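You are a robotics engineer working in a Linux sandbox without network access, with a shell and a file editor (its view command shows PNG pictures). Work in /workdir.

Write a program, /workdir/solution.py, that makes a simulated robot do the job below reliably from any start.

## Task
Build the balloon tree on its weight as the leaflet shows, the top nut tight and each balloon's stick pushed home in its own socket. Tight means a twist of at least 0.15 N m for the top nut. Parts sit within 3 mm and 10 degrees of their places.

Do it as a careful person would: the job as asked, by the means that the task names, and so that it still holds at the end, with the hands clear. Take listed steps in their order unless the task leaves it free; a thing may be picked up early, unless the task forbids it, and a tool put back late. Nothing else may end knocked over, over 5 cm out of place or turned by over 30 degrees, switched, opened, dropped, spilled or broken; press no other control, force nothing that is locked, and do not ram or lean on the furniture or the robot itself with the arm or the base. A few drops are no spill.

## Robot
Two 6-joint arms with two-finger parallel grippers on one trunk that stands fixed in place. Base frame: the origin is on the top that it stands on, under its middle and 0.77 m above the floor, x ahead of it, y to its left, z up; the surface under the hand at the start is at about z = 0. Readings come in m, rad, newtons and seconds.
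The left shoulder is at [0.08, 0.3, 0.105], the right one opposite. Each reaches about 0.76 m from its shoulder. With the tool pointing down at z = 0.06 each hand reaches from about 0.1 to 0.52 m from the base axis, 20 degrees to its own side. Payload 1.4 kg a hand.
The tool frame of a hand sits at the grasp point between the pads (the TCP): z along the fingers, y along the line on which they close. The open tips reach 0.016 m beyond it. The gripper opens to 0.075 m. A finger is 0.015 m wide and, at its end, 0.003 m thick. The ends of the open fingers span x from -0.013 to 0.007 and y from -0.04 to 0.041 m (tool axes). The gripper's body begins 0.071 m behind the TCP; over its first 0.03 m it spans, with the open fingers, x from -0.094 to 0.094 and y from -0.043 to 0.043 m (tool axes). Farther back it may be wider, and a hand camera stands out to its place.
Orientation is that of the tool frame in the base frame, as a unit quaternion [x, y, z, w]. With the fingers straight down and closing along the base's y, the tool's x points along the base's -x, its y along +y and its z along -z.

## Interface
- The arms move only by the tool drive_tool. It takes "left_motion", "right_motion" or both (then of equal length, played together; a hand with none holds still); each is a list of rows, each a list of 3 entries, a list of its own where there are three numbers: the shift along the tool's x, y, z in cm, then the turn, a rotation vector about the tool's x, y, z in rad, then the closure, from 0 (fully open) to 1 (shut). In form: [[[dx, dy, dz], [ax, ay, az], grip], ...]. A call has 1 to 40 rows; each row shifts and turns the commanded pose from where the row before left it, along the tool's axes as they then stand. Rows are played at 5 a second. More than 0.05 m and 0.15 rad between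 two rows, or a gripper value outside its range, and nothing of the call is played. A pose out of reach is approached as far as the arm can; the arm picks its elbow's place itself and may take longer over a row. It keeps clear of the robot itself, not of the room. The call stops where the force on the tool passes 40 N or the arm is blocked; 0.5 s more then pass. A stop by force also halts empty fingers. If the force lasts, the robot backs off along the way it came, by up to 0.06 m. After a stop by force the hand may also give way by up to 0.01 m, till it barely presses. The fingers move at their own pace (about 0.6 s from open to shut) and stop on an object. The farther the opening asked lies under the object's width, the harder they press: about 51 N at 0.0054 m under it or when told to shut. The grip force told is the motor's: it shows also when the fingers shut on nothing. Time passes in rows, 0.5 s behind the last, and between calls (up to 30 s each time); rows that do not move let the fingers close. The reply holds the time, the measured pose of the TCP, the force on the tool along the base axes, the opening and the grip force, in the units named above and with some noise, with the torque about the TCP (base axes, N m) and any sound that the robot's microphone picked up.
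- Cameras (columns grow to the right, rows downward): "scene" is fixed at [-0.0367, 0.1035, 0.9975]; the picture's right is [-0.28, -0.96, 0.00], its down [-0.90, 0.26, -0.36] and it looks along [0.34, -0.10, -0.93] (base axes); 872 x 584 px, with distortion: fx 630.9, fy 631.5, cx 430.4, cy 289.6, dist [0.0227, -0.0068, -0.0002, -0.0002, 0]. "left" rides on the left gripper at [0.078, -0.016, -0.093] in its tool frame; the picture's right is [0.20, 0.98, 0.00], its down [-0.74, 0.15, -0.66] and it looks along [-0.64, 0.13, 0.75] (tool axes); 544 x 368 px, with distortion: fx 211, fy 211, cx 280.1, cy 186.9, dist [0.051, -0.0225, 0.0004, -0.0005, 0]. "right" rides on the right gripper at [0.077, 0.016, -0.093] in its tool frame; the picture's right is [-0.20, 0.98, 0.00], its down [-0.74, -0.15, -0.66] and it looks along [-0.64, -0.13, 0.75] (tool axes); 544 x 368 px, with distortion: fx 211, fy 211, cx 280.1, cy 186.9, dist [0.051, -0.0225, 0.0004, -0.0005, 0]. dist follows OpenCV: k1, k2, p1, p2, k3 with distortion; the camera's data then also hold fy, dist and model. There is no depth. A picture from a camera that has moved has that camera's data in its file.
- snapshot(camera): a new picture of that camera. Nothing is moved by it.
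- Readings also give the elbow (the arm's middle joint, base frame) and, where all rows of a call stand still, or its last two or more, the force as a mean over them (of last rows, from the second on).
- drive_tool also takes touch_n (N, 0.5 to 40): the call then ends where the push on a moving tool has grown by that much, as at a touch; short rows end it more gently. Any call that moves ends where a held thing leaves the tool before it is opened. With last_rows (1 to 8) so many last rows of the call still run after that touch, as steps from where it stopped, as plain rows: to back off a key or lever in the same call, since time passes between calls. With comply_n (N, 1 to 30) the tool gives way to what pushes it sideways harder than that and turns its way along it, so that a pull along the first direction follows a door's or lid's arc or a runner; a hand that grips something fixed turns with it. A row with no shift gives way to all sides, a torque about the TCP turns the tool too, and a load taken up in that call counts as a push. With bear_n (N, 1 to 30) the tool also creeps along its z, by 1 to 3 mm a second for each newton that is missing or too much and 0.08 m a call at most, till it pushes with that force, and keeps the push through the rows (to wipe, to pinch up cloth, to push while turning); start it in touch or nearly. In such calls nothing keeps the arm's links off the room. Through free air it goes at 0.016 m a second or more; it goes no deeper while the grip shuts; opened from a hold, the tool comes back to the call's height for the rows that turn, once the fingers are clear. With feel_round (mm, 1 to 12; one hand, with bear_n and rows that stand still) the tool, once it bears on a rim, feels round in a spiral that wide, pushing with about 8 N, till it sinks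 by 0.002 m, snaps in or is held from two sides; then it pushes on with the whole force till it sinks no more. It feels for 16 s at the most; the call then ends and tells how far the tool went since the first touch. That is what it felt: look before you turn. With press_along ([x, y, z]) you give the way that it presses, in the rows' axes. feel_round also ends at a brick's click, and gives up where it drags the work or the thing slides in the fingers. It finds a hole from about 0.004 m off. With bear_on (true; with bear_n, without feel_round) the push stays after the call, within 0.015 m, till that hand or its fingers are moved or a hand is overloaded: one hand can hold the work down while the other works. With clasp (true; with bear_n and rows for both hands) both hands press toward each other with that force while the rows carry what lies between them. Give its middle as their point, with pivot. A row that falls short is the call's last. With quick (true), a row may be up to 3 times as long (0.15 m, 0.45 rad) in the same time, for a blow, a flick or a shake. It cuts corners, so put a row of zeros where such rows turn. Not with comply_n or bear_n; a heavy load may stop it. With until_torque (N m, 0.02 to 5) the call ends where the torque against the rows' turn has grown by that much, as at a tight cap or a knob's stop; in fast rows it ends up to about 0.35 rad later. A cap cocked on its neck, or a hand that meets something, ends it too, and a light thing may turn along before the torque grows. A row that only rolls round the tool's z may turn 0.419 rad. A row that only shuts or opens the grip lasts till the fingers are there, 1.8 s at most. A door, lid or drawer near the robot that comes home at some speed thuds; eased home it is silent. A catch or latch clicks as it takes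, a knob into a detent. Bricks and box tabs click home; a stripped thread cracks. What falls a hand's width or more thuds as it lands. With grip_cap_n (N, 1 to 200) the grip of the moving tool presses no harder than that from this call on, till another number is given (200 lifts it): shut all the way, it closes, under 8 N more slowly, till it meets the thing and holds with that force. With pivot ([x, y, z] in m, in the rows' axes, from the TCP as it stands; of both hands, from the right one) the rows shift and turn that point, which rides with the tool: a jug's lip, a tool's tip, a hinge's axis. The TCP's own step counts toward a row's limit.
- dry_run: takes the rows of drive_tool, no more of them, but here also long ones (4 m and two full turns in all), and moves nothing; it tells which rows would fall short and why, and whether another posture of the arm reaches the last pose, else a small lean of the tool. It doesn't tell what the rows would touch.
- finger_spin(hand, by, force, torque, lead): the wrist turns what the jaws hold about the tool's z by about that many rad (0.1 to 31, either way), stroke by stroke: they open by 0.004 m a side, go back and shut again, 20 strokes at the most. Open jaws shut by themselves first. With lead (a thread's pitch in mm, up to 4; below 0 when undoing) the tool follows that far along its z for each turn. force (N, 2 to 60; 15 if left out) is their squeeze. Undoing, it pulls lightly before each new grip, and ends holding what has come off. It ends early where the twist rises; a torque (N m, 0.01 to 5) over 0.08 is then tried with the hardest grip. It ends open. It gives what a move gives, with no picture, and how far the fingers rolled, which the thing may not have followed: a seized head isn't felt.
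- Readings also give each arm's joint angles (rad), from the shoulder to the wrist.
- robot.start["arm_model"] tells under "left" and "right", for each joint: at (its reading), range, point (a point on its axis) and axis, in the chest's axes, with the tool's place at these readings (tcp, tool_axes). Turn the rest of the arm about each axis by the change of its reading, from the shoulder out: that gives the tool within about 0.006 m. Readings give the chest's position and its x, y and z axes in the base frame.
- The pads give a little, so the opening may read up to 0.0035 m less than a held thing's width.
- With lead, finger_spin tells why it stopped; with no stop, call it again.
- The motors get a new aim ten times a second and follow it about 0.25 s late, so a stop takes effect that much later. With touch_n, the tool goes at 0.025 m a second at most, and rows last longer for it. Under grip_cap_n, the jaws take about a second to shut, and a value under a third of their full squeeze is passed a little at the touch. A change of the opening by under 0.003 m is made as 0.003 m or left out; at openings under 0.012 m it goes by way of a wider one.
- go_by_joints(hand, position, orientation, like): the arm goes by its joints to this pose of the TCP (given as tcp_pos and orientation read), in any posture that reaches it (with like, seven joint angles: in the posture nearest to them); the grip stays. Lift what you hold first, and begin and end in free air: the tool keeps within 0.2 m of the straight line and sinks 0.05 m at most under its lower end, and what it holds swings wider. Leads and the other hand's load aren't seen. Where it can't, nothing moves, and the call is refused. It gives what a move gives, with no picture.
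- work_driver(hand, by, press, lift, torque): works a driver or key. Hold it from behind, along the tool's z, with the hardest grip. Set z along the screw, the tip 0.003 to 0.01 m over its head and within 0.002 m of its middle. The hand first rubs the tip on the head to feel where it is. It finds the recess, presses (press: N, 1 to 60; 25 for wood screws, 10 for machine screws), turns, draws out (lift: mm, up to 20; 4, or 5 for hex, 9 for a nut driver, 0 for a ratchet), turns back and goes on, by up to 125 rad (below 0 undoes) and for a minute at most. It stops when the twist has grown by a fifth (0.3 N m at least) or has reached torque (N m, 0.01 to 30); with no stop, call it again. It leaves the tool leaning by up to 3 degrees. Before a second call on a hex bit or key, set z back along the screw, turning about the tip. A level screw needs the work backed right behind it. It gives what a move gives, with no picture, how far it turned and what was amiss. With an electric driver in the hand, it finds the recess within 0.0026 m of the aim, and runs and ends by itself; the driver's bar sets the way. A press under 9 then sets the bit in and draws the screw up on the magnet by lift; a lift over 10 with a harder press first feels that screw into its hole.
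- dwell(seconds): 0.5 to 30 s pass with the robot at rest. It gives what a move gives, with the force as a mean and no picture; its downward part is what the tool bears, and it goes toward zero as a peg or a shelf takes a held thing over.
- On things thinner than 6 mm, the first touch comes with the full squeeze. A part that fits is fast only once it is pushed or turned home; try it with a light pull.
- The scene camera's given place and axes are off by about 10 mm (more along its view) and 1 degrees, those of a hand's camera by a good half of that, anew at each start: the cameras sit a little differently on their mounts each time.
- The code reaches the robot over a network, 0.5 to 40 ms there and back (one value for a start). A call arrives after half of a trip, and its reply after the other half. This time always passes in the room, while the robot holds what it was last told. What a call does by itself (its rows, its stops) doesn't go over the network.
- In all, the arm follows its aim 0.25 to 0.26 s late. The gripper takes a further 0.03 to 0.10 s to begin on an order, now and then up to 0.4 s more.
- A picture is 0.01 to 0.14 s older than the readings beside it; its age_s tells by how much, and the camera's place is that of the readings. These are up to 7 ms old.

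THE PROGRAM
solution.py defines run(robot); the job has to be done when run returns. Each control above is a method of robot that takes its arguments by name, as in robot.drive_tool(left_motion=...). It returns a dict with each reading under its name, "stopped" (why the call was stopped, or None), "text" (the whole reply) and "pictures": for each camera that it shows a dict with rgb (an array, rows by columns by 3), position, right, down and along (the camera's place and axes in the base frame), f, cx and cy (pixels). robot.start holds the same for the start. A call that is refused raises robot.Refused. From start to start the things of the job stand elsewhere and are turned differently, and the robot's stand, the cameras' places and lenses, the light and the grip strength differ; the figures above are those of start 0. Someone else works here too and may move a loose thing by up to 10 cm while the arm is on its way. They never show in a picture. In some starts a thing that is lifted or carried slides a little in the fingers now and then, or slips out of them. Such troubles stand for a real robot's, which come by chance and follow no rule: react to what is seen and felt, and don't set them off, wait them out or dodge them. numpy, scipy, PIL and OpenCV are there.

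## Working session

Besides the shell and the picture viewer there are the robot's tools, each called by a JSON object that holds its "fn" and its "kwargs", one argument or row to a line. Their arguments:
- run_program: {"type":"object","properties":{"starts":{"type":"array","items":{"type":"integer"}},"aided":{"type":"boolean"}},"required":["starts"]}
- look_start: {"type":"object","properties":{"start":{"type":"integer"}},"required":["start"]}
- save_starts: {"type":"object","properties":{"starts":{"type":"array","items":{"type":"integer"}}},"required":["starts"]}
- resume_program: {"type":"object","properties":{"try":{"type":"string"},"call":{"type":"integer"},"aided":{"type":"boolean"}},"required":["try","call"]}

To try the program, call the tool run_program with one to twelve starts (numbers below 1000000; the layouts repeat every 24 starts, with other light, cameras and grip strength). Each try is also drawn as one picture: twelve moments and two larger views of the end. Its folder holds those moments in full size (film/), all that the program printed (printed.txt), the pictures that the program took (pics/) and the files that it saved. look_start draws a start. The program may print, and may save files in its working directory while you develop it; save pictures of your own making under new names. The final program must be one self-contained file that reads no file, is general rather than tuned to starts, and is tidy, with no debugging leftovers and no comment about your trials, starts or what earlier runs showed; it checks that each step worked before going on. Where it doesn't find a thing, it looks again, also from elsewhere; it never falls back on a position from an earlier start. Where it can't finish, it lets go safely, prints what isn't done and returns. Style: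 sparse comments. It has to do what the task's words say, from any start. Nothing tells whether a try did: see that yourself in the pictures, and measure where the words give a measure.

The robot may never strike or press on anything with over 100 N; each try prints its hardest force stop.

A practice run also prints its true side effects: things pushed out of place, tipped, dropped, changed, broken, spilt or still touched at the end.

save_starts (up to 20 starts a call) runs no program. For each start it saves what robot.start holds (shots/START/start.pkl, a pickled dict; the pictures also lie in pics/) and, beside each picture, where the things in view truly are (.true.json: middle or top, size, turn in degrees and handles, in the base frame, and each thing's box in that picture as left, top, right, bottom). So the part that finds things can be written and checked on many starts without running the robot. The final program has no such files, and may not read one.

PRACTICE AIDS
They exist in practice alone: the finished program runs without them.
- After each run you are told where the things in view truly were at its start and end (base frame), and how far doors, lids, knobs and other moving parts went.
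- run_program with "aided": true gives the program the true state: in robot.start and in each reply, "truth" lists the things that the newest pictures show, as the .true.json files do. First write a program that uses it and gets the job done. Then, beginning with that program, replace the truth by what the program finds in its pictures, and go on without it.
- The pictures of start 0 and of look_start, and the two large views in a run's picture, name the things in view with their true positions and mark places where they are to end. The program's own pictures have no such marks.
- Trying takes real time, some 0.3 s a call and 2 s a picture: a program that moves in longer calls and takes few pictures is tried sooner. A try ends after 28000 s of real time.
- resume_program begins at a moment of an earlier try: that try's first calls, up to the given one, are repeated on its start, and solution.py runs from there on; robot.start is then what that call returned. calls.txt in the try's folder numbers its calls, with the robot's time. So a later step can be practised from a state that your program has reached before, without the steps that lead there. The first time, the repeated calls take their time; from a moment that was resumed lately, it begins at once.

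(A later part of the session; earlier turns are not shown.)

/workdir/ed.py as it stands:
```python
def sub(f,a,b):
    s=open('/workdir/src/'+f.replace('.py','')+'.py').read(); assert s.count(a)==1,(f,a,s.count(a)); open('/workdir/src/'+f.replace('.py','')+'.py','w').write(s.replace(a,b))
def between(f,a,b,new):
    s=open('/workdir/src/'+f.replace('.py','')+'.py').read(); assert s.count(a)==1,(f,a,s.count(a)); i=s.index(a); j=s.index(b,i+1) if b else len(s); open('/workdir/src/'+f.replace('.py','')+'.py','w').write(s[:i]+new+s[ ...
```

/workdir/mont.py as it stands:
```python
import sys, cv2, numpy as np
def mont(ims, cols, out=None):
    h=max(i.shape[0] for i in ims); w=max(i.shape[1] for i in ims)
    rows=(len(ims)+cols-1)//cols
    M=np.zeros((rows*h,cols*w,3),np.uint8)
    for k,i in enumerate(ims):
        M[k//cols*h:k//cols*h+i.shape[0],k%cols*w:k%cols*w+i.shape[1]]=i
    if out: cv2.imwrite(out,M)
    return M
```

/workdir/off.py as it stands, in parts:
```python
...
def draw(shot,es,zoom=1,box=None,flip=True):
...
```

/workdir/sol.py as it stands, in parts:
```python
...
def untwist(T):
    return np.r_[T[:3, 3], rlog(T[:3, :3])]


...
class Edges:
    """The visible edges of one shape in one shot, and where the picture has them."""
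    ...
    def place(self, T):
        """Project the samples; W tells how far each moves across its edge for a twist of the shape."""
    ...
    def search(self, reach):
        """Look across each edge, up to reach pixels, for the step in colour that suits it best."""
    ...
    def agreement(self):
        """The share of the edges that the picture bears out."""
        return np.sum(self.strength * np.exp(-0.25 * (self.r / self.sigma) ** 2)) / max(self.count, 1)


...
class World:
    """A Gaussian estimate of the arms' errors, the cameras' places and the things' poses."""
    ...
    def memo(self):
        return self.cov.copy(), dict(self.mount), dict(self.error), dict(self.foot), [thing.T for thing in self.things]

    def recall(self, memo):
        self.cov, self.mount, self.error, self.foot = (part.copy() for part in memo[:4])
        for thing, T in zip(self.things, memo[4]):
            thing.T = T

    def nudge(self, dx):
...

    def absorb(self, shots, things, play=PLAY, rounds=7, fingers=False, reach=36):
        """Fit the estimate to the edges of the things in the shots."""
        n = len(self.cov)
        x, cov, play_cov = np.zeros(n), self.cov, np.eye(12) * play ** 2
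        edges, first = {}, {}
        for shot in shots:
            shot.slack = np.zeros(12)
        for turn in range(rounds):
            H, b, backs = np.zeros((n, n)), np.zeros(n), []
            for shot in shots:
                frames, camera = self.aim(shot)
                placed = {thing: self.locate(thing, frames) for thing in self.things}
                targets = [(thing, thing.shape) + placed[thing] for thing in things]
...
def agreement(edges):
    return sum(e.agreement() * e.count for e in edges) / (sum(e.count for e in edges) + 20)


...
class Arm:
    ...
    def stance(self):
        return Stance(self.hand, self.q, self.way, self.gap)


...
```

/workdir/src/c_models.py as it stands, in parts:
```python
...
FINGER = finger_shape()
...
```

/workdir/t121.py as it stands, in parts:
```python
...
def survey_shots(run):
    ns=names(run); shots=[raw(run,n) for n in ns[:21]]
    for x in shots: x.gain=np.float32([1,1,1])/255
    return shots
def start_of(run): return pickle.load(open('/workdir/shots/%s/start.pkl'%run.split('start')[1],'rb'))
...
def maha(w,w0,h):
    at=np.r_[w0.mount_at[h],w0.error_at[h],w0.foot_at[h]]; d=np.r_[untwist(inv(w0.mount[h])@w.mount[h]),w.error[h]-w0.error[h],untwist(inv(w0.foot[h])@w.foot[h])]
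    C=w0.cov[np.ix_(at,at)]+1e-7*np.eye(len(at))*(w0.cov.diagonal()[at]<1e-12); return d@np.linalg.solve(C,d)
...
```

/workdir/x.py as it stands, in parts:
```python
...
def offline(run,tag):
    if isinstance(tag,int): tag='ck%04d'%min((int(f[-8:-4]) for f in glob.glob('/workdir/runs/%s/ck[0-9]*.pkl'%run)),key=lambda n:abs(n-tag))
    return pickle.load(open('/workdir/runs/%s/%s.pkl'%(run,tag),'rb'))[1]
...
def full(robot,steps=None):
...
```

```bash
cd /workdir && for d in runs/*; do if [ -f $d/raw_3s.pkl ] && [ -f $d/raw_44r.pkl ]; then echo -n "$(basename $d) "; fi; done; echo; sed -n 130,215p runs/049_start229/log.txt | cut -c1-230
```

```text
036_start0 036_start2 036_start3 036_start4 036_start5 036_start9 038_start0 038_start1 038_start2 038_start3 038_start4 038_start5 038_start7 038_start8 038_start9 039_start10 039_start11 039_start12 039_start13 039_start14 039_start15 039_start16 039_start17 039_start18 039_start19 040_start0 040_start10 040_start13 040_start14 040_start17 040_start20 040_start21 040_start22 040_start23 040_start6 041_start17 041_start23 041_start25 041_start26 041_start27 041_start28 041_start29 041_start31 041_start32 041_start33 042_start48 042_start49 042_start50 042_start54 042_start58 042_start59 042_start60 042_start61 042_start62 042_start63 042_start64 042_start65 044_start100 044_start101 044_start102 044_start103 044_start104 044_start105 044_start106 044_start107 044_start108 044_start109 048_start210 048_start211 048_start212 048_start213 048_start214 048_start215 048_start216 048_start217 048_start218 048_start219 048_start220 048_start221 049_start222 049_start223 049_start224 049_start225 049_start226 049_start227 049_start228 049_start229 
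== ck #324 t562 cpu 97 wall 583
choose (<lower sleeve>) (sleeve) ((False 0 14) (False 0.001 40)) -> (<lower sleeve> sleeve right held/a-27/z0 None None) #324 t562 
put right <lower sleeve> #324 t562
    #325 drive_tool: None | stops so far: 1, the hardest at 40 N
    #326 drive_tool: None | stops so far: 1, the hardest at 40 N
    #327 drive_tool: None | stops so far: 1, the hardest at 40 N
    #329 drive_tool: None | stops so far: 1, the hardest at 40 N
    #330 drive_tool: None | stops so far: 1, the hardest at 40 N
  look #332 l+l+r: sleeve 125/0.23 weight 701/0.45 board 109/0.05!
  look #332 l+l+r: sleeve 126/0.22 weight 702/0.45 board 110/0.05!
  look #332 l+l+r: sleeve 103/0.24 weight 702/0.44 board 110/0.06!
  load sleeve moved [-0.9  0.1  0.4  0.3  4.3 -0. ] gap20.8 F[-1 -1  1]
      #333 drive_tool: None | stops so far: 1, the hardest at 40 N
      #334 drive_tool: None | stops so far: 1, the hardest at 40 N
      #335 drive_tool: None | stops so far: 1, the hardest at 40 N
    look #337 l+r: sleeve 66/0.25 weight 406/0.30
  line_up right <lower sleeve> [0 0 0] (left right) -> rel[ 0.7 -0.3 95.1  0.3  0.7  0.8] gap20.8 F[2 4 2] #337 t596 
      #338 drive_tool: None | stops so far: 1, the hardest at 40 N
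      #339 drive_tool: None | stops so far: 1, the hardest at 40 N
      #340 drive_tool: None | stops so far: 1, the hardest at 40 N
      #341 drive_tool: None | stops so far: 1, the hardest at 40 N
      #342 drive_tool: None | stops so far: 1, the hardest at 40 N
      #343 drive_tool: None | stops so far: 1, the hardest at 40 N
      #344 drive_tool: None | stops so far: 1, the hardest at 40 N
      #345 drive_tool: None | stops so far: 1, the hardest at 40 N
      #346 drive_tool: None | stops so far: 1, the hardest at 40 N
      #347 drive_tool: None | stops so far: 1, the hardest at 40 N
      #348 drive_tool: None | stops so far: 1, the hardest at 40 N
      #349 drive_tool: None | stops so far: 1, the hardest at 40 N
      #350 drive_tool: None | stops so far: 1, the hardest at 40 N
      #351 drive_tool: None | stops so far: 1, the hardest at 40 N
      #352 drive_tool: None | stops so far: 1, the hardest at 40 N
      #353 drive_tool: None | stops so far: 1, the hardest at 40 N
      #354 drive_tool: None | stops so far: 1, the hardest at 40 N
      #355 drive_tool: None | stops so far: 1, the hardest at 40 N
      #356 drive_tool: None | stops so far: 1, the hardest at 40 N
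      #357 drive_tool: None | stops so far: 1, the hardest at 40 N
      #358 drive_tool: None | stops so far: 1, the hardest at 40 N
      #359 drive_tool: None | stops so far: 1, the hardest at 40 N
    feel_in False 0.6,-0.2,2.5 -0.1,-0.1,2.2 -0.5,-1.1,0.9 -0.5,-1.1,0.7 -0.2,-1.2,0.7 -0.1,-1.2,1.3 0.3,-0.4,2.3 -0.2,-0.1,1.9 -0.3,-1.3,0.6 -0.4,-1.5,0.3 -0.4,-1.3,0.1 -0.3,-1.0,1.3 -0.0,-0.3,1.3 -0.3,-1.0,0.9 -0.3,-1.5,1.2 0.2,
  slide_home right <lower sleeve> [0 0 0] (left right) -> False rel[ 0.1 -2.  89.6 -1.5  0.4 -0.7] gap20.8 F[4 5 4] #359 t613 
    #360 drive_tool: None | stops so far: 1, the hardest at 40 N
    #361 drive_tool: None | stops so far: 1, the hardest at 40 N
    #363 drive_tool: None | stops so far: 1, the hardest at 40 N
    #364 drive_tool: None | stops so far: 1, the hardest at 40 N
    #366 drive_tool: None | stops so far: 1, the hardest at 40 N
  look #368 l+l+l+r: sleeve 134/0.24 weight 488/0.38
  look #368 l+l+l+r: sleeve 133/0.23 weight 488/0.39
  look #368 l+l+l+r: sleeve 136/0.25 weight 488/0.39
  load sleeve moved [ 0.2  0.   0.3 -0.1 -0.2  0.2] gap20.8 F[-4 -4 -4]
      #369 drive_tool: None | stops so far: 1, the hardest at 40 N
      #370 drive_tool: None | stops so far: 1, the hardest at 40 N
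    look #372 l+r: sleeve 66/0.31 weight 281/0.35
  line_up right <lower sleeve> [0 0 0] (left right) -> rel[ 0.5  0.1 95.7 -0.5  0.2 -0.2] gap20.8 F[1 1 2] #372 t632 
      #373 drive_tool: None | stops so far: 1, the hardest at 40 N
      #374 drive_tool: None | stops so far: 1, the hardest at 40 N
      #375 drive_tool: None | stops so far: 1, the hardest at 40 N
      #376 drive_tool: None | stops so far: 1, the hardest at 40 N
      #377 drive_tool: None | stops so far: 1, the hardest at 40 N
      #378 drive_tool: None | stops so far: 1, the hardest at 40 N
      #379 drive_tool: None | stops so far: 1, the hardest at 40 N
      #380 drive_tool: None | stops so far: 1, the hardest at 40 N
      #381 drive_tool: None | stops so far: 1, the hardest at 40 N
      #382 drive_tool: None | stops so far: 1, the hardest at 40 N
      #383 drive_tool: None | stops so far: 1, the hardest at 40 N
      #384 drive_tool: None | stops so far: 1, the hardest at 40 N
      #385 drive_tool: None | stops so far: 1, the hardest at 40 N
      #386 drive_tool: None | stops so far: 1, the hardest at 40 N
      #387 drive_tool: None | stops so far: 1, the hardest at 40 N
      #388 drive_tool: None | stops so far: 1, the hardest at 40 N
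      #389 drive_tool: None | stops so far: 1, the hardest at 40 N
      #390 drive_tool: None | stops so far: 1, the hardest at 40 N
      #391 drive_tool: None | stops so far: 1, the hardest at 40 N
      #392 drive_tool: None | stops so far: 1, the hardest at 40 N
      #393 drive_tool: None | stops so far: 1, the hardest at 40 N
      #394 drive_tool: None | stops so far: 1, the hardest at 40 N
    feel_in False 0.5,0.0,3.1 -0.1,-0.2,3.0 -0.6,-0.1,1.4 -0.6,-0.3,1.2 -0.4,-0.8,1.2 -0.4,-1.0,1.3 -0.1,-1.5,1.6 0.4,0.5,2.2 0.5,0.7,1.4 -0.7,-1.0,0.9 -1.1,-2.4,-3.1 -0.5,-3.0,-3.2 0.3,-3.2,-2.1 0.1,-3.0,-1.9 -0.3,-2.7,-1.1 -0.3,
  slide_home right <lower sleeve> [0 0 0] (left right) -> False rel[-0.1  1.3 94.  -3.4  3.1  1.4] gap20.8 F[-2 -3  2] #394 t649 
    #395 drive_tool: None | stops so far: 1, the hardest at 40 N
    #396 drive_tool: None | stops so far: 1, the hardest at 40 N
    #398 drive_tool: None | stops so far: 1, the hardest at 40 N
    #400 drive_tool: None | stops so far: 1, the hardest at 40 N
  look #402 l+l+l+r: sleeve 134/0.22 weight 872/0.59 board 187/0.07!
  look #402 l+l+l+r: sleeve 131/0.26 weight 872/0.60 board 187/0.07!
  look #402 l+l+l+r: sleeve 129/0.24 weight 872/0.60 board 188/0.07!
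  look #402 l+l+l+r: sleeve 126/0.16! weight 872/0.60 board 187/0.07!
```

{"fn": "save_starts", "kwargs": {
  "starts": [100,101,102,103,104,105,106,107,108,109,210,211,212,213,214,215,216,217,218,219]
}}

```text
shots/100: start.pkl, pics/000_scene.true.json, pics/000_right.true.json, pics/000_left.true.json
shots/101: start.pkl, pics/000_scene.true.json, pics/000_right.true.json, pics/000_left.true.json
shots/102: start.pkl, pics/000_scene.true.json, pics/000_right.true.json, pics/000_left.true.json
shots/103: start.pkl, pics/000_scene.true.json, pics/000_right.true.json, pics/000_left.true.json
shots/104: start.pkl, pics/000_scene.true.json, pics/000_right.true.json, pics/000_left.true.json
shots/105: start.pkl, pics/000_scene.true.json, pics/000_right.true.json, pics/000_left.true.json
shots/106: start.pkl, pics/000_scene.true.json, pics/000_right.true.json, pics/000_left.true.json
shots/107: start.pkl, pics/000_scene.true.json, pics/000_right.true.json, pics/000_left.true.json
shots/108: start.pkl, pics/000_scene.true.json, pics/000_right.true.json, pics/000_left.true.json
shots/109: start.pkl, pics/000_scene.true.json, pics/000_right.true.json, pics/000_left.true.json
shots/210: start.pkl, pics/000_scene.true.json, pics/000_right.true.json, pics/000_left.true.json
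shots/211: start.pkl, pics/000_scene.true.json, pics/000_right.true.json, pics/000_left.true.json
shots/212: start.pkl, pics/000_scene.true.json, pics/000_right.true.json, pics/000_left.true.json
shots/213: start.pkl, pics/000_scene.true.json, pics/000_right.true.json, pics/000_left.true.json
shots/214: start.pkl, pics/000_scene.true.json, pics/000_right.true.json, pics/000_left.true.json
shots/215: start.pkl, pics/000_scene.true.json, pics/000_right.true.json, pics/000_left.true.json
shots/216: start.pkl, pics/000_scene.true.json, pics/000_right.true.json, pics/000_left.true.json
shots/217: start.pkl, pics/000_scene.true.json, pics/000_right.true.json, pics/000_left.true.json
shots/218: start.pkl, pics/000_scene.true.json, pics/000_right.true.json, pics/000_left.true.json
shots/219: start.pkl, pics/000_scene.true.json, pics/000_right.true.json, pics/000_left.true.json
```

{"fn": "save_starts", "kwargs": {
  "starts": [220,221,222,223,224,227,48,49,50,54,58,59,60,61,62,63,64,65]
}}

```text
shots/220: start.pkl, pics/000_scene.true.json, pics/000_right.true.json, pics/000_left.true.json
shots/221: start.pkl, pics/000_scene.true.json, pics/000_right.true.json, pics/000_left.true.json
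shots/222: start.pkl, pics/000_scene.true.json, pics/000_right.true.json, pics/000_left.true.json
shots/223: start.pkl, pics/000_scene.true.json, pics/000_right.true.json, pics/000_left.true.json
shots/224: start.pkl, pics/000_scene.true.json, pics/000_right.true.json, pics/000_left.true.json
shots/227: start.pkl, pics/000_scene.true.json, pics/000_right.true.json, pics/000_left.true.json
shots/48: start.pkl, pics/000_scene.true.json, pics/000_right.true.json, pics/000_left.true.json
shots/49: start.pkl, pics/000_scene.true.json, pics/000_right.true.json, pics/000_left.true.json
shots/50: start.pkl, pics/000_scene.true.json, pics/000_right.true.json, pics/000_left.true.json
shots/54: start.pkl, pics/000_scene.true.json, pics/000_right.true.json, pics/000_left.true.json
shots/58: start.pkl, pics/000_scene.true.json, pics/000_right.true.json, pics/000_left.true.json
shots/59: start.pkl, pics/000_scene.true.json, pics/000_right.true.json, pics/000_left.true.json
shots/60: start.pkl, pics/000_scene.true.json, pics/000_right.true.json, pics/000_left.true.json
shots/61: start.pkl, pics/000_scene.true.json, pics/000_right.true.json, pics/000_left.true.json
shots/62: start.pkl, pics/000_scene.true.json, pics/000_right.true.json, pics/000_left.true.json
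shots/63: start.pkl, pics/000_scene.true.json, pics/000_right.true.json, pics/000_left.true.json
shots/64: start.pkl, pics/000_scene.true.json, pics/000_right.true.json, pics/000_left.true.json
shots/65: start.pkl, pics/000_scene.true.json, pics/000_right.true.json, pics/000_left.true.json
```

```bash
cd /workdir && grep -v "stops so far" runs/049_start229/log.txt | cut -c1-200 | sed -n 1,175p | grep -v "^ *look" | head -110
```

```text
survey  #0 t0
  gather (. . . . . . .) -> purple[201 175   5]/t1/1.57 purple[346 284   4]/t1/1.53 teal[417 210   5]/t2/1.51 teal[178 234   5]/t83/1.50 pink[346 176   5]/t2/1.53 pink[273 320   5]/t2/1.52 star[474 28
== ck #47 t102 cpu 19 wall 120
stand_weight  #48 t102
  best_stand  -> [280  20   0] yaw -45 from [362   1   0] yaw -36, [0.66 0.61 0.82 0.72 0.91 0.88 0.91 0.66 0.91 0.88 0.9  0.81 0.91] #48 t102 cpu14
  take left weight rod/a36/z70 [362   1   0] #48 t102
    grip left weight rod/a36/z70 [0 0 0] (left) 200 -> gap9.7 F[-5  3  0] #58 t128 
== ck #66 t139 cpu 34 wall 164
examine bow #67 t139
  gather (. . .) {'bow': 1} False -> bow[ 232 -257   29]/t0/1.00 missing {} #73 t153 
  gather (. . . . .) {'bow': 1} False -> bow[ 231 -258   29]/t0/1.24 missing {} #78 t158 cpu4
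== ck #79 t165 cpu 43 wall 191
examine sleeve #80 t165
  gather (. . .) {'sleeve': 1} False ->  missing {'sleeve': 1} #85 t178 
  !! the sleeve is not where it was (in examine) #85 t178
== ck (trouble) #86 t181
recover  #86 t181
  locate weight -> False [287  17   0] #91 t182 
  take_stock  #91 t182
    tour  #91 t182
    gather (. . . . . . .) -> sleeve[ 220 -321   13]/t0/1.22 missing {} #136 t267 
== ck #137 t272 cpu 51 wall 294
examine sleeve #138 t272
  gather (. . .) {'sleeve': 1} False -> sleeve[ 479 -254   12]/t0/0.89 missing {} #143 t288 
  gather (. . . . .) {'sleeve': 1} False -> sleeve[ 484 -268   14]/t0/1.10 missing {} #148 t294 
== ck #149 t297 cpu 56 wall 320
examine sleeve #150 t297
  gather (. . .) {'sleeve': 1} False -> sleeve[ 222 -323   21]/t159/0.81 missing {} #155 t306 
  gather (. . . . .) {'sleeve': 1} False ->  missing {'sleeve': 1} #160 t311 
  !! the sleeve is not where it was (in examine) #160 t311
== ck (trouble) #161 t315
recover  #161 t315
  locate weight -> False [287  17   0] #166 t317 
  take_stock  #166 t317
    tour  #166 t317
    gather (. . . . . . .) -> sleeve[ 221 -321   13]/t0/1.27 sleeve[ 476 -263   12]/t1/1.16 missing {} #211 t398 
== ck #212 t406 cpu 70 wall 424
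examine sleeve #213 t406
  gather (. . .) {'sleeve': 1} False -> sleeve[ 223 -323   20]/t9/0.80 missing {} #219 t419 
  gather (. . . . .) {'sleeve': 1} False -> sleeve[ 223 -322   19]/t2/0.99 missing {} #224 t423 
== ck #225 t428 cpu 76 wall 448
examine sleeve #226 t428
  gather (. . .) {'sleeve': 1} False -> sleeve[ 477 -263   12]/t0/0.91 missing {} #231 t442 
  gather (. . . . .) {'sleeve': 1} False -> sleeve[ 492 -270   11]/t89/0.87 missing {} #236 t446 
== ck #237 t450 cpu 81 wall 469
choose (<lower sleeve> <bow>) (bow sleeve sleeve) ((False 0 14) (False 0.001 40)) -> (<bow> bow right dome/a-35/z8 [ 231 -260   26] None) #238 t450 
take right bow dome/a-35/z8 [ 231 -260   26] 200 #238 t450
  grip right bow dome/a-35/z8 [0 0 0] (right) 200 -> gap36.7 F[1 3 0] #247 t466 
load bow moved [-0.2  0.2  0.6 -0.4 -0.4 -0.3] gap36.7 F[-1  1 -4]
fetched block 0/0.00 board 76/0.58
== ck #251 t470 cpu 83 wall 484
choose (<lower sleeve> <bow>) (bow) ((False 0 14) (False 0.001 40)) -> (<bow> bow right held/a0/z0 None None) #251 t470 
put right <bow> #251 t470
  load bow moved [-5.6  1.5  5.6  2.8  2.7  0.8] gap36.7 F[-5 -3  0]
  line_up right <bow> [0 0 0] (left right) -> rel[ 0.4 -0.  16.  -0.2  0.2 -1.2] gap36.7 F[4 0 0] #270 t500 
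    feel_in True 0.4,-0.1,3.5 0.4,-0.2,1.6 0.1,-0.0,-0.7 -0.0,0.1,-4.8 0.6,-0.1,-7.1 gap36.7 F[-1  0  3] #274 t503
    sink right <bow> [0 0 0] 0 1 -> True rel[ 0.7  0.8  0.4  0.2 -0.4  0.2] gap36.7 F[1 0 5] #275 t504 
    load bow moved [-0.1  0.2  0.3 -0.1  0.4 -0.1] gap36.7 F[-1  0  1]
  slide_home right <bow> [0 0 0] (left right) -> True rel[ 0.9  0.5  0.1  0.9 -0.3 -0.5] gap36.7 F[-1  0  1] #279 t506 
  -> off [-0.1  0.2 -0.2  0.3 -0.2 89.2] TRUE weight [287, 16, 64] y-44.0 t0 | bow [254, -19, 42] y97.0 t0  cpu7
== ck #286 t512 cpu 89 wall 532
choose (<lower sleeve>) (sleeve sleeve) ((False 0 14) (False 0.001 40)) -> (<lower sleeve> sleeve right body/a-35/z4 [ 222 -322   19] None) #287 t512 
take right sleeve body/a-35/z4 [ 222 -322   19] 200 #287 t512
    !! the sleeve is not where it was (in grip) #290 t518
== ck (trouble) #291 t520
recover  #291 t520
  locate weight -> False [287  17   0] #296 t521 
== ck #297 t522 cpu 91 wall 541
examine sleeve #298 t522
  gather (. . .) {'sleeve': 1} False -> sleeve[ 225 -326   12]/t1/0.71 missing {} #304 t536 
  gather (. . . . .) {'sleeve': 1} False -> sleeve[ 224 -324   12]/t0/0.86 missing {} #309 t543 
== ck #310 t547 cpu 96 wall 567
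choose (<lower sleeve>) (sleeve sleeve) ((False 0 14) (False 0.001 40)) -> (<lower sleeve> sleeve right body/a36/z4 [ 224 -324   12] None) #311 t547 
take right sleeve body/a36/z4 [ 224 -324   12] 200 #311 t547
  grip right sleeve body/a36/z4 [0 0 0] (right) 200 -> gap20.9 F[-4  2  5] #320 t558 
load sleeve moved [-5.1  1.6  1.8 -1.   8.8 -2.7] gap20.9 F[ 0  0 -5]
fetched block 39/0.40 board 129/0.10
== ck #324 t562 cpu 97 wall 583
choose (<lower sleeve>) (sleeve) ((False 0 14) (False 0.001 40)) -> (<lower sleeve> sleeve right held/a-27/z0 None None) #324 t562 
put right <lower sleeve> #324 t562
  load sleeve moved [-0.9  0.1  0.4  0.3  4.3 -0. ] gap20.8 F[-1 -1  1]
  line_up right <lower sleeve> [0 0 0] (left right) -> rel[ 0.7 -0.3 95.1  0.3  0.7  0.8] gap20.8 F[2 4 2] #337 t596 
    feel_in False 0.6,-0.2,2.5 -0.1,-0.1,2.2 -0.5,-1.1,0.9 -0.5,-1.1,0.7 -0.2,-1.2,0.7 -0.1,-1.2,1.3 0.3,-0.4,2.3 -0.2,-0.1,1.9 -0.3,-1.3,0.6 -0.4,-1.5,0.3 -0.4,-1.3,0.1 -0.3,-1.0,1.3 -0.0,-0.3,1.3 -0
  slide_home right <lower sleeve> [0 0 0] (left right) -> False rel[ 0.1 -2.  89.6 -1.5  0.4 -0.7] gap20.8 F[4 5 4] #359 t613 
  load sleeve moved [ 0.2  0.   0.3 -0.1 -0.2  0.2] gap20.8 F[-4 -4 -4]
  line_up right <lower sleeve> [0 0 0] (left right) -> rel[ 0.5  0.1 95.7 -0.5  0.2 -0.2] gap20.8 F[1 1 2] #372 t632 
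    feel_in False 0.5,0.0,3.1 -0.1,-0.2,3.0 -0.6,-0.1,1.4 -0.6,-0.3,1.2 -0.4,-0.8,1.2 -0.4,-1.0,1.3 -0.1,-1.5,1.6 0.4,0.5,2.2 0.5,0.7,1.4 -0.7,-1.0,0.9 -1.1,-2.4,-3.1 -0.5,-3.0,-3.2 0.3,-3.2,-2.1 0.1,
  slide_home right <lower sleeve> [0 0 0] (left right) -> False rel[-0.1  1.3 94.  -3.4  3.1  1.4] gap20.8 F[-2 -3  2] #394 t649 
  load sleeve moved [ 3.5  0.3 -4.1 -1.4  1.2 -0.7] gap20.8 F[-4 -5 -4]
  line_up right <lower sleeve> [0 0 0] (left right) -> rel[-0.   0.7 95.2 -0.4  0.4 -1.2] gap20.8 F[-2 -1  2] #406 t671 
    feel_in True -0.1,0.6,2.6 0.0,0.4,2.5 0.0,0.6,-1.0 -0.2,0.7,-4.6 0.0,0.4,-6.4 gap20.8 F[0 0 4] #410 t674
    feel_in True 0.0,0.4,5.2 -0.1,0.5,2.0 0.2,0.1,-0.1 -0.0,-0.1,-1.9 -0.2,-0.5,-5.4 -0.2,-0.9,-7.6 gap20.8 F[-2 -2  3] #415 t678
    sink right <lower sleeve> [0 0 0] 0.0746 3 -> True rel[ 1.  -1.8 73.6  0.1  0.2  0.4] gap20.8 F[2 7 2] #416 t679 
    sink right <lower sleeve> [0 0 0] 0 3 -> False rel[-2.5 -6.3 19.  -2.   0.9 -0.1] gap20.8 F[1 1 6] #423 t703 
  slide_home right <lower sleeve> [0 0 0] (left right) -> False rel[-2.5 -6.3 19.  -2.   0.9 -0.1] gap20.8 F[1 1 6] #423 t703 
  !! the lower sleeve does not go in (in put) #424 t708
== ck (trouble) #424 t708
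recover  #424 t708
  relax moved right [0.    0.021] #426 t710
  locate weight -> False [287  14   0] #429 t710 
  set_down right #429 t710
== ck #435 t721 cpu 112 wall 739
== ck (trouble) #437 t723
recover  #437 t723
  locate weight -> True [263 -25   0] #442 t724 
== ck #443 t726 cpu 113 wall 745
locate board -> True [ 315 -208    0] #447 t726 
inspect <bow> #447 t726
== ck #453 t742 cpu 115 wall 756
stand_weight  #454 t742
```

```bash
cd /workdir && export OMP_NUM_THREADS=1 OPENBLAS_NUM_THREADS=1 && cat > t123.py <<'E'
from t121 import *
runs=[os.path.basename(d) for d in sorted(glob.glob('runs/04[2489]_*'))]
M=[]
for run in runs:
    w0=World(start_of(run)); job=offline(run,0); w=job.world
    shots=survey_shots(run)
    for x in shots: x.gain=job.gains[x.camera]
    m={h:untwist(inv(w0.mount[h])@w.mount[h])*1e3 for h in HANDS}; ma={h:maha(w,w0,h) for h in HANDS}
    ed=w.absorb(shots[1:],w.things[:3],rounds=1,fingers=True,reach=2)
    s=run[-3:]
    for h in HANDS:
        f=[agreement([e for (x,key),e in ed.items() if x.camera==h and key==k]) for k in (0,1)]
        s+=' | %s m%s M%3.0f th%.2f f%.2f %.2f'%(h[0],str(m[h].round().astype(int)).ljust(25),ma[h],agreement([e for (x,key),e in ed.items() if x.camera==h and key in w.things]),*f)
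        M.append(m[h])
    print(s,flush=True)
M=np.array(M); print(M.mean(0).round(1),M.std(0).round(1))
E
python t123.py
```

```text
t48 | l m[ 4  4 -3 -6  0 10]       M 20 th0.60 f0.65 0.54 | r m[  0  -3  -6   3 -16   9] M 30 th0.60 f0.53 0.69
t49 | l m[ -1   5 -14   4   2  -9] M 40 th0.67 f0.68 0.55 | r m[-1 -2 -3  2 -7 13]       M 23 th0.73 f0.61 0.75
t50 | l m[ -2   1   9   4   6 -15] M 27 th0.69 f0.58 0.56 | r m[-3  0  5  4 -3  4]       M 58 th0.67 f0.52 0.60
t54 | l m[-1  6  1  4 10  0]       M 47 th0.68 f0.74 0.56 | r m[-1 -1  7  5 -6  9]       M 56 th0.63 f0.60 0.73
t58 | l m[-4  3  4 -2  2  1]       M 59 th0.61 f0.72 0.58 | r m[-2 -4  9 -2 -7 -3]       M 20 th0.72 f0.66 0.76
t59 | l m[-1  5  7 -1 -1 -8]       M 18 th0.68 f0.66 0.56 | r m[ -1  -2  -1  -1 -18   3] M 39 th0.65 f0.52 0.72
t60 | l m[-7  0 -4  7  2  4]       M 43 th0.43 f0.66 0.54 | r m[ 0  3 -7 -6 -5  2]       M 36 th0.64 f0.58 0.74
t61 | l m[-2  0  3  0  1 -9]       M 57 th0.55 f0.62 0.46 | r m[-2  1  3  0 -8 22]       M 61 th0.64 f0.53 0.67
t62 | l m[ 2  1  3 -3  0 -4]       M 19 th0.61 f0.71 0.58 | r m[ 2  1 -4 12 -8  1]       M 36 th0.64 f0.61 0.75
t63 | l m[ 1  0  5 -5 -2 -9]       M 12 th0.70 f0.70 0.56 | r m[ 2  1  1 -6 -1 -8]       M 40 th0.57 f0.57 0.75
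t64 | l m[ -8  -1   4   2   2 -12] M 50 th0.65 f0.62 0.50 | r m[ 2  4 -7 -7  2  2]       M 20 th0.70 f0.52 0.68
t65 | l m[ 2  2 -8  2  5  4]       M 30 th0.75 f0.76 0.62 | r m[ 0  8  3 -8  1  0]       M 56 th0.65 f0.62 0.73
100 | l m[ -6  -1 -12  -2   5 -16] M 38 th0.59 f0.60 0.42 | r m[ 2  2 -7  4 -5 -9]       M 36 th0.64 f0.48 0.60
101 | l m[ 3 -7  1  7  3  8]       M 24 th0.70 f0.72 0.60 | r m[ 0 -1 11 11 -9  4]       M 49 th0.67 f0.61 0.70
102 | l m[  4   0  10   4   9 -10] M 41 th0.74 f0.72 0.62 | r m[  1   0 -12  -8 -10  10] M 43 th0.65 f0.55 0.78
103 | l m[-2  2 -2  5  8 -4]       M 24 th0.71 f0.67 0.59 | r m[-1 -8  3 -4 -1  6]       M 35 th0.65 f0.62 0.69
104 | l m[  1  -2  -3 -13   3   3] M 39 th0.73 f0.64 0.56 | r m[ 2  1  9 -6 -7 17]       M 23 th0.61 f0.47 0.58
105 | l m[ -2  -2  -6  -4  -1 -10] M 15 th0.68 f0.64 0.53 | r m[ 1  2 -4  0 -3  6]       M 37 th0.68 f0.58 0.70
106 | l m[ 4  6 -1  8  1 -6]       M 66 th0.53 f0.54 0.48 | r m[ -2   1 -13  -1  -1   0] M 51 th0.71 f0.54 0.69
107 | l m[  1   0  12  10   7 -10] M 20 th0.64 f0.61 0.55 | r m[-4  0  4 12  4 20]       M 34 th0.72 f0.60 0.69
108 | l m[ 1 -2 17  0 10 -5]       M 80 th0.51 f0.68 0.04 | r m[ 6  3 17 -3 -9  8]       M 69 th0.62 f0.56 0.64
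109 | l m[ 4 -1  4 -3 -1 -2]       M 22 th0.69 f0.75 0.61 | r m[-4  7  6 -2 -8  3]       M 48 th0.71 f0.66 0.75
210 | l m[-2  2 -2  8  0 -3]       M 19 th0.77 f0.58 0.53 | r m[ 4  2 -6 -3 -7  2]       M 28 th0.68 f0.48 0.62
211 | l m[  0  -7  10   1   0 -14] M 26 th0.67 f0.60 0.54 | r m[-5  0 -5  5  0  5]       M 32 th0.72 f0.57 0.69
212 | l m[-2 -2 11 -1 12 -1]       M 31 th0.69 f0.71 0.57 | r m[-7  4 -3  0  0  6]       M 21 th0.65 f0.64 0.68
213 | l m[10  1  2 -4  4 -6]       M 36 th0.71 f0.71 0.64 | r m[ 2 -1  7 11 -5  5]       M 22 th0.68 f0.62 0.68
214 | l m[ 1 -8  6  5  3 -8]       M 38 th0.70 f0.67 0.56 | r m[ 4 -2  9  1 -8 11]       M 51 th0.67 f0.58 0.70
215 | l m[-9 -3  2 -6  5 -4]       M 23 th0.71 f0.65 0.51 | r m[ 6  0 -9  4 -4  7]       M 32 th0.70 f0.53 0.69
216 | l m[  0  -4   5  -7   1 -10] M 23 th0.67 f0.61 0.52 | r m[0 9 4 7 0 2]             M 29 th0.69 f0.53 0.66
217 | l m[-5  1 11  7  9 -3]       M 45 th0.59 f0.60 0.47 | r m[ 2  5  7 -1  2 11]       M 19 th0.70 f0.54 0.66
218 | l m[  1  -2 -10   1  13   8] M 36 th0.68 f0.76 0.54 | r m[ 5 -1  1 16 -3  6]       M 26 th0.70 f0.61 0.70
219 | l m[ -3   3  11  -2   7 -13] M 33 th0.60 f0.57 0.53 | r m[ 0  2  7  5 -4 13]       M 29 th0.70 f0.54 0.61
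220 | l m[  5   0  -7   7  -2 -10] M 31 th0.76 f0.77 0.64 | r m[  8   1  11  -3 -10   5] M 32 th0.66 f0.53 0.71
221 | l m[-6 -5 -1 -5  7  3]       M 23 th0.66 f0.57 0.52 | r m[ 3  3  0  3  4 -5]       M 27 th0.70 f0.57 0.63
222 | l m[ -4   0   6  12   4 -11] M 47 th0.62 f0.70 0.52 | r m[ 0  3  2 10 -2  1]       M 40 th0.73 f0.61 0.76
223 | l m[ -4   1  -2   3   9 -13] M 22 th0.71 f0.64 0.55 | r m[ 4 -6  0 -1 11 -4]       M 54 th0.72 f0.52 0.67
224 | l m[-8 -3 -6 -1  3 -7]       M 41 th0.70 f0.73 0.55 | r m[ 9  1 -1  5  0  7]       M 44 th0.65 f0.55 0.71
225 | l m[  2  -7   6   6  -7 -16] M 30 th0.75 f0.58 0.51 | r m[  1  -8 -16   2 -11  14] M 54 th0.62 f0.48 0.59
226 | l m[-5  3 -1  6  2 13]       M 65 th0.55 f0.67 0.54 | r m[ 1  8  5  5 -5  6]       M 36 th0.67 f0.58 0.75
227 | l m[ 2  0  6  5 13 -5]       M 30 th0.77 f0.72 0.63 | r m[ 1  3  5 -5  4 -1]       M 25 th0.69 f0.60 0.78
228 | l m[  2  -2 -15  -2   1  -3] M 44 th0.73 f0.64 0.56 | r m[ 1  2  8  9  8 -5]       M 41 th0.67 f0.57 0.68
229 | l m[-2 -3 -5 -3  3  5]       M 29 th0.69 f0.65 0.56 | r m[-6 -3 -9 19 -3 12]       M115 th0.54 f0.60 0.05
[-0.   0.3  1.   1.6  0.1  0.3] [3.8 3.6 7.3 5.9 6.3 8.6]
```

```bash
cd /workdir && export OMP_NUM_THREADS=1 OPENBLAS_NUM_THREADS=1 && cp -r src src_bak_1600 && python - <<'E'
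from ed import *
sub('e_world','''    def absorb(self, shots, things, play=PLAY, rounds=7, fingers=False, reach=36):
        """Fit the estimate to the edges of the things in the shots."""
        n = len(self.cov)
        x, cov, play_cov = np.zeros(n), self.cov, np.eye(12) * play ** 2
''','''    def absorb(self, shots, things, play=PLAY, rounds=7, fingers=False, reach=36, begin=0):
        """Fit the estimate to the edges of the things in the shots."""
        n = len(self.cov)
        x, cov, play_cov = np.zeros(n) + begin, self.cov, np.eye(12) * play ** 2
        self.nudge(x)
''')
E
cat > t124.py <<'E'
from t121 import *
runs=sys.argv[1:]
for run in runs:
    w=World(start_of(run)); w0=World(start_of(run)); shots=survey_shots(run); memo=w.memo()
    for h in HANDS:
        own=[x for x in shots if x.camera==h]; at=np.r_[w.mount_at[h]]; out=[]; t0=time.process_time()
        for k in range(8):
            w.recall(memo); b=np.zeros(len(w.cov)); b[at]=RNG.normal(size=6)*np.sqrt(w.cov[at,at])*(k>0)
            ed=w.absorb(own,[],0.001,8,True,20,b)
            f=[agreement([e for (x,key),e in ed.items() if key==j]) for j in (0,1)]
            out.append((f,untwist(inv(w0.mount[h])@w.mount[h])*1e3))
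        best=max(out,key=lambda o:sum(o[0]))
        print(run[-3:],h[0],' '.join('%2.0f/%2.0f'%(f[0]*100,f[1]*100) for f,m in out),best[1].round().astype(int),'sd',(np.sqrt(w.cov[at,at])*1e3).round(1),'%.1fs'%(time.process_time()-t0))
E
python t124.py 049_start229 044_start108 042_start60 044_start106 049_start226 042_start61 049_start225 049_start228 044_start100 042_start49
```

```text
229 l 67/58 67/58 67/58 31/26 67/58 67/58 67/58 44/10 [-3 -3 -5 -3 10  4] sd [0.7 0.4 0.2 3.5 5.1 2.2] 1.3s
229 r 52/ 8 22/ 7 12/ 6 47/ 7 27/ 8 64/64 31/ 5  7/55 [-11  -3 -19   8   7   1] sd [0.7 0.4 0.3 3.6 4.6 2.1] 1.3s
108 l 69/ 5 70/ 5 40/ 5 67/60 67/60  8/54 67/60 68/ 4 [ 4 -2 22  6  3  2] sd [0.7 0.4 0.4 3.5 5.1 2.1] 1.3s
108 r 39/ 6  7/19 41/ 7 59/ 8 13/ 9 38/ 8 56/ 6  7/38 [  1   2  10 -19  12  18] sd [0.8 0.5 0.4 4.3 5.9 2.5] 1.3s
t60 l 65/ 8 34/23  8/25  8/25 46/10 30/ 9 26/12 57/12 [-4  0  6 13  3  3] sd [0.7 0.3 0.2 3.  5.  2. ] 1.3s
t60 r 62/75 58/ 4 62/75 62/75  8/42 62/74 61/75 63/72 [ 0  3 -7 -5 -6  3] sd [0.6 0.3 0.2 2.3 3.8 1.5] 1.3s
106 l 30/ 6 18/ 5 32/26 31/ 6 32/26  4/ 6 31/ 6 31/ 8 [ 4  5 -1  4  4 -7] sd [0.8 0.4 0.4 3.5 5.5 2.4] 1.3s
106 r 51/67 22/29  7/ 4 51/66 51/66 52/62 51/67 51/66 [ -2   1 -12  -1  -3   1] sd [0.6 0.3 0.2 2.5 3.8 1.6] 1.3s
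226 l 63/49  7/28 65/48 52/ 6 64/48 65/48 55/ 7 65/48 [-6  2 -1  2  8 10] sd [0.6 0.3 0.2 2.4 4.1 1.6] 1.3s
226 r 31/32 35/ 7 12/34  6/35 12/37  6/36 21/31 55/74 [ 1  8  5  4 -4  6] sd [0.5 0.2 0.2 2.1 4.  1.4] 1.3s
t61 l 63/47 33/29 44/ 7  7/29 28/30 62/48 47/50 63/47 [-3  0  3 -1  7 -9] sd [0.5 0.2 0.2 2.3 3.9 1.6] 1.3s
t61 r 44/59 44/59 14/59 44/59 44/59 44/59  6/ 4  6/48 [-2  1  4  0 -9 22] sd [0.9 0.5 0.4 3.8 5.4 2.6] 1.3s
225 l 63/54 63/54 62/54 62/54 25/14 63/15  5/18  4/31 [  1  -6   6   6   3 -17] sd [0.7 0.3 0.3 3.7 5.7 2.5] 1.3s
225 r  7/26 12/ 4  8/26 22/ 5  9/29 50/61 41/61  6/24 [  1  -8 -16   3 -12  14] sd [1.1 0.7 0.4 5.7 6.8 3.2] 1.3s
228 l 57/47  5/50 57/47  5/26  4/46 29/ 9 57/46  4/49 [  1  -3 -15  -2   7  -4] sd [0.8 0.5 0.4 3.8 5.4 2.2] 1.3s
228 r 54/64 54/64 54/64 52/ 6 54/ 7 32/23  6/64 53/64 [ 2  2  8  7  2 -3] sd [0.5 0.2 0.2 2.2 4.  1.5] 1.3s
100 l 49/ 8 22/17 21/ 9 57/37 56/38 45/ 9 52/28 56/37 [ -6  -1 -12  -1   7 -15] sd [0.7 0.3 0.3 2.8 4.4 1.9] 1.3s
100 r 42/56 42/55 42/56 42/55  7/25  6/25 42/56 41/56 [ 2  2 -6  3 -7 -8] sd [0.6 0.3 0.2 2.6 4.3 1.7] 1.3s
t49 l 64/49 64/50 64/49 59/ 5 10/ 4 64/50 63/50 64/49 [ -2   5 -14   3   6 -10] sd [0.6 0.3 0.2 2.4 4.2 1.7] 1.3s
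t49 r 64/77  6/76 33/ 5 68/ 4 51/78 63/ 9 64/77 64/ 5 [-1 -2 -2  1 -7 13] sd [0.7 0.4 0.3 3.3 5.2 1.8] 1.3s
```

```bash
cd /workdir && export OMP_NUM_THREADS=1 OPENBLAS_NUM_THREADS=1 && cat > t125.py <<'E'
from t121 import *
from mont import mont
ims=[]
for run,h in (('049_start229','right'),('044_start108','left'),('042_start60','left'),('044_start106','left')):
    job=offline(run,0); w=job.world; own=[x for x in survey_shots(run) if x.camera==h]
    x=own[0]; x.rgb=np.median([y.rgb for y in own],0).astype(np.uint8); w.aim(x)
    es=[Edges(x,FINGER,T,[b for b in x.bodies if b[1] is not T]) for T in x.fingers]
    for e,T in zip(es,x.fingers): e.place(T); e.search(np.full(e.count,1.5))
    print([e.count for e in es],[y.stance[h].gap for y in own])
    ims.append(draw(x,es,2)[300:,200:1000])
mont(ims,2,'v/a.png')
E
python t125.py; grep -n "FINGER" src/c_models.py; sed -n '/^FINGER/,/^$/p' src/c_models.py
```

```text
[47, 47] [0.075, 0.075, 0.075, 0.075, 0.075, 0.075, 0.075, 0.075, 0.075, 0.075]
[51, 50] [0.075, 0.075, 0.075, 0.075, 0.075, 0.075, 0.075, 0.075, 0.075, 0.075]
[46, 46] [0.075, 0.075, 0.075, 0.075, 0.075, 0.075, 0.075, 0.075, 0.075, 0.075]
[45, 45] [0.0749, 0.0749, 0.0749, 0.0749, 0.0749, 0.0749, 0.0749, 0.0749, 0.0749, 0.0749]
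151:FINGER = finger_shape()
FINGER = finger_shape()
PALM = limb(brick((-0.094, 0.012), (-0.048, 0.048), (-0.09, -0.063)))
LINKS = [limb(drum(0.05, -0.105, 0.05, -0.04, 8), axle(0.042, 0.05, (0.02, 0, 0))),
         limb(brick((-0.03, 0.03), (-0.036, 0.036), (0, 0.264)), axle(0.04, 0.048, (0, 0, 0.264))),
         limb(brick((-0.09, 0.03), (-0.048, 0.048), (-0.03, 0.06)), brick((-0.087, -0.033), (-0.03, 0.03), (0.05, 0.245))),
         limb(axle(0.032, 0.036), brick((-0.092, -0.03), (-0.031, 0.031), (0, 0.105))),
         limb(drum(0.032, -0.03, 0.032, 0.04, 8)),
         limb(drum(0.032, -0.13, 0.032, -0.08, 8) - [0.044, 0, 0], brick((-0.02, 0.1), (-0.022, 0.022), (-0.135, -0.09)))]
```

View /workdir/v/a.png

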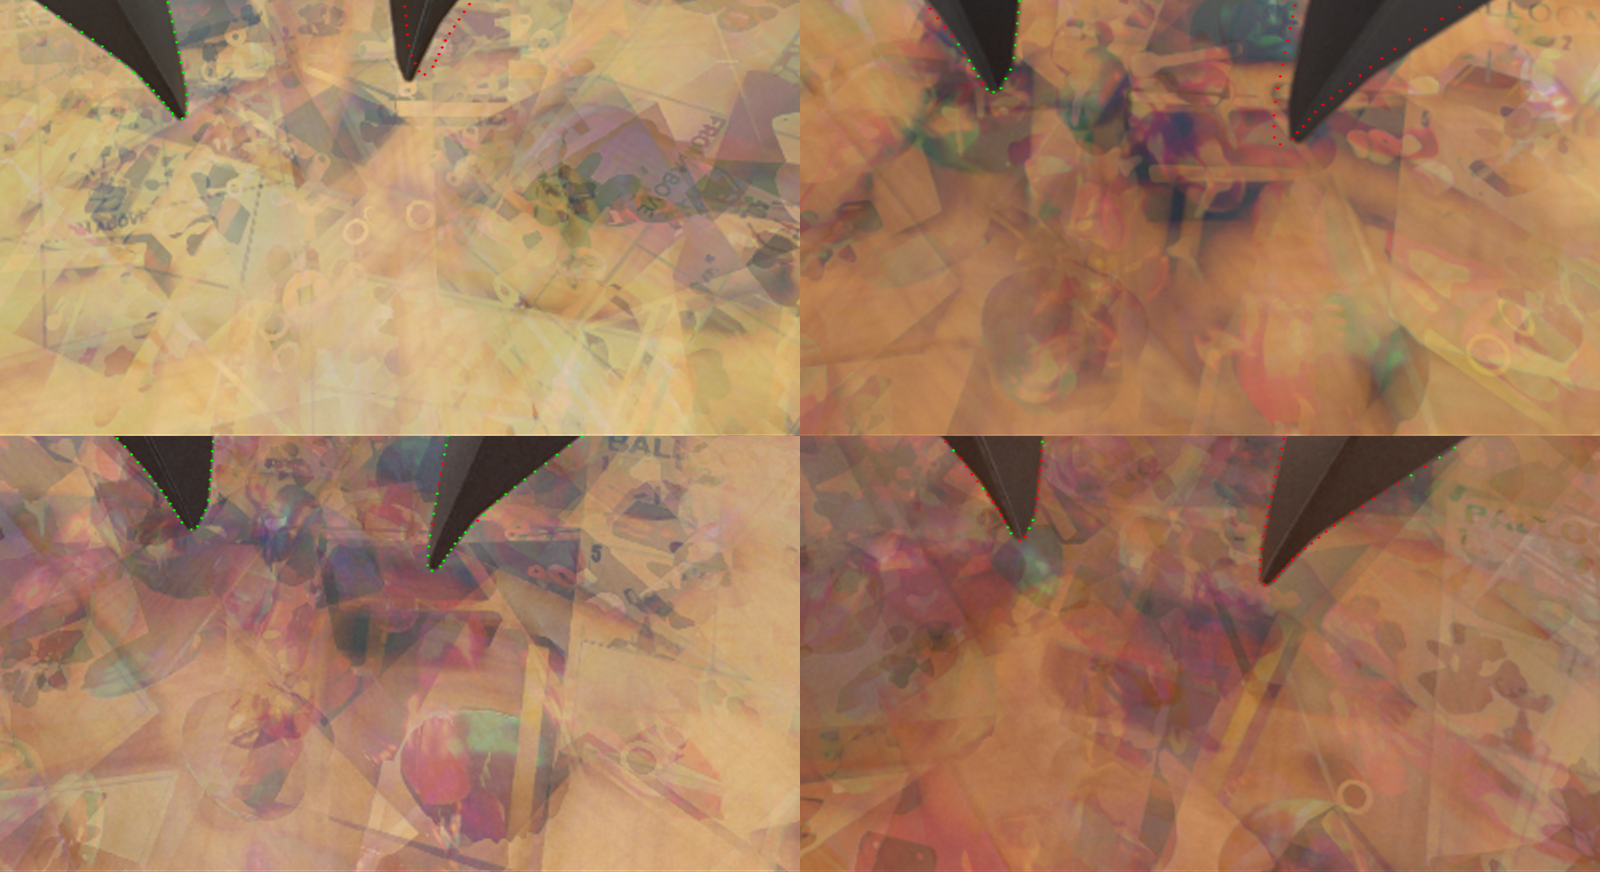

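```bash
cd /workdir && export OMP_NUM_THREADS=1 OPENBLAS_NUM_THREADS=1 && sed -n 1,80p src/a_geom.py && cat ed.py
```

```text
from functools import partial
from itertools import islice, product

import cv2
import numpy as np
from scipy import ndimage
from scipy.spatial import ConvexHull
from scipy.spatial.transform import Rotation

PI = np.pi
EX, EY, EZ = np.eye(3)


# ---------------------------------------------------------------- geometry

def unit(v):
    v = np.asarray(v, float)
    return v / np.maximum(np.linalg.norm(v, axis=-1, keepdims=True), 1e-12)


def norm(v):
    return np.linalg.norm(v, axis=-1)


def wrap(a, period=2 * PI):
    return (a + period / 2) % period - period / 2


def axis_turn(k, a):
    a = np.asarray(a, float)
    R = np.zeros(a.shape + (3, 3))
    i, j = (k + 1) % 3, (k + 2) % 3
    R[..., k, k] = 1
    R[..., i, i] = R[..., j, j] = np.cos(a)
    R[..., j, i] = np.sin(a)
    R[..., i, j] = -R[..., j, i]
    return R


def rx(a):
    return axis_turn(0, a)


def ry(a):
    return axis_turn(1, a)


def rz(a):
    return axis_turn(2, a)


def rexp(v):
    return cv2.Rodrigues(np.asarray(v, float).reshape(3, 1))[0]


def rlog(R):
    return Rotation.from_matrix(R).as_rotvec()


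def pose(R=None, p=(0, 0, 0)):
    R = np.eye(3) if R is None else np.asarray(R, float)
    p = np.asarray(p, float)
    T = np.zeros(np.broadcast_shapes(R.shape[:-2], p.shape[:-1]) + (4, 4))
    T[..., :3, :3], T[..., :3, 3], T[..., 3, 3] = R, p, 1
    return T


def inv(T):
    Rt = np.swapaxes(T[..., :3, :3], -1, -2)
    return pose(Rt, -(Rt @ T[..., :3, 3:])[..., 0])


def apply(T, P):
    return np.asarray(P, float) @ np.swapaxes(T[..., :3, :3], -1, -2) + (
        T[..., None, :3, 3] if T.ndim > 2 else T[:3, 3])


def shifted(T, d):
    return pose(None, d) @ T

def sub(f,a,b):
    s=open('/workdir/src/'+f.replace('.py','')+'.py').read(); assert s.count(a)==1,(f,a,s.count(a)); open('/workdir/src/'+f.replace('.py','')+'.py','w').write(s.replace(a,b))
def between(f,a,b,new):
    s=open('/workdir/src/'+f.replace('.py','')+'.py').read(); assert s.count(a)==1,(f,a,s.count(a)); i=s.index(a); j=s.index(b,i+1) if b else len(s); open('/workdir/src/'+f.replace('.py','')+'.py','w').write(s[:i]+new+s[j:])
```

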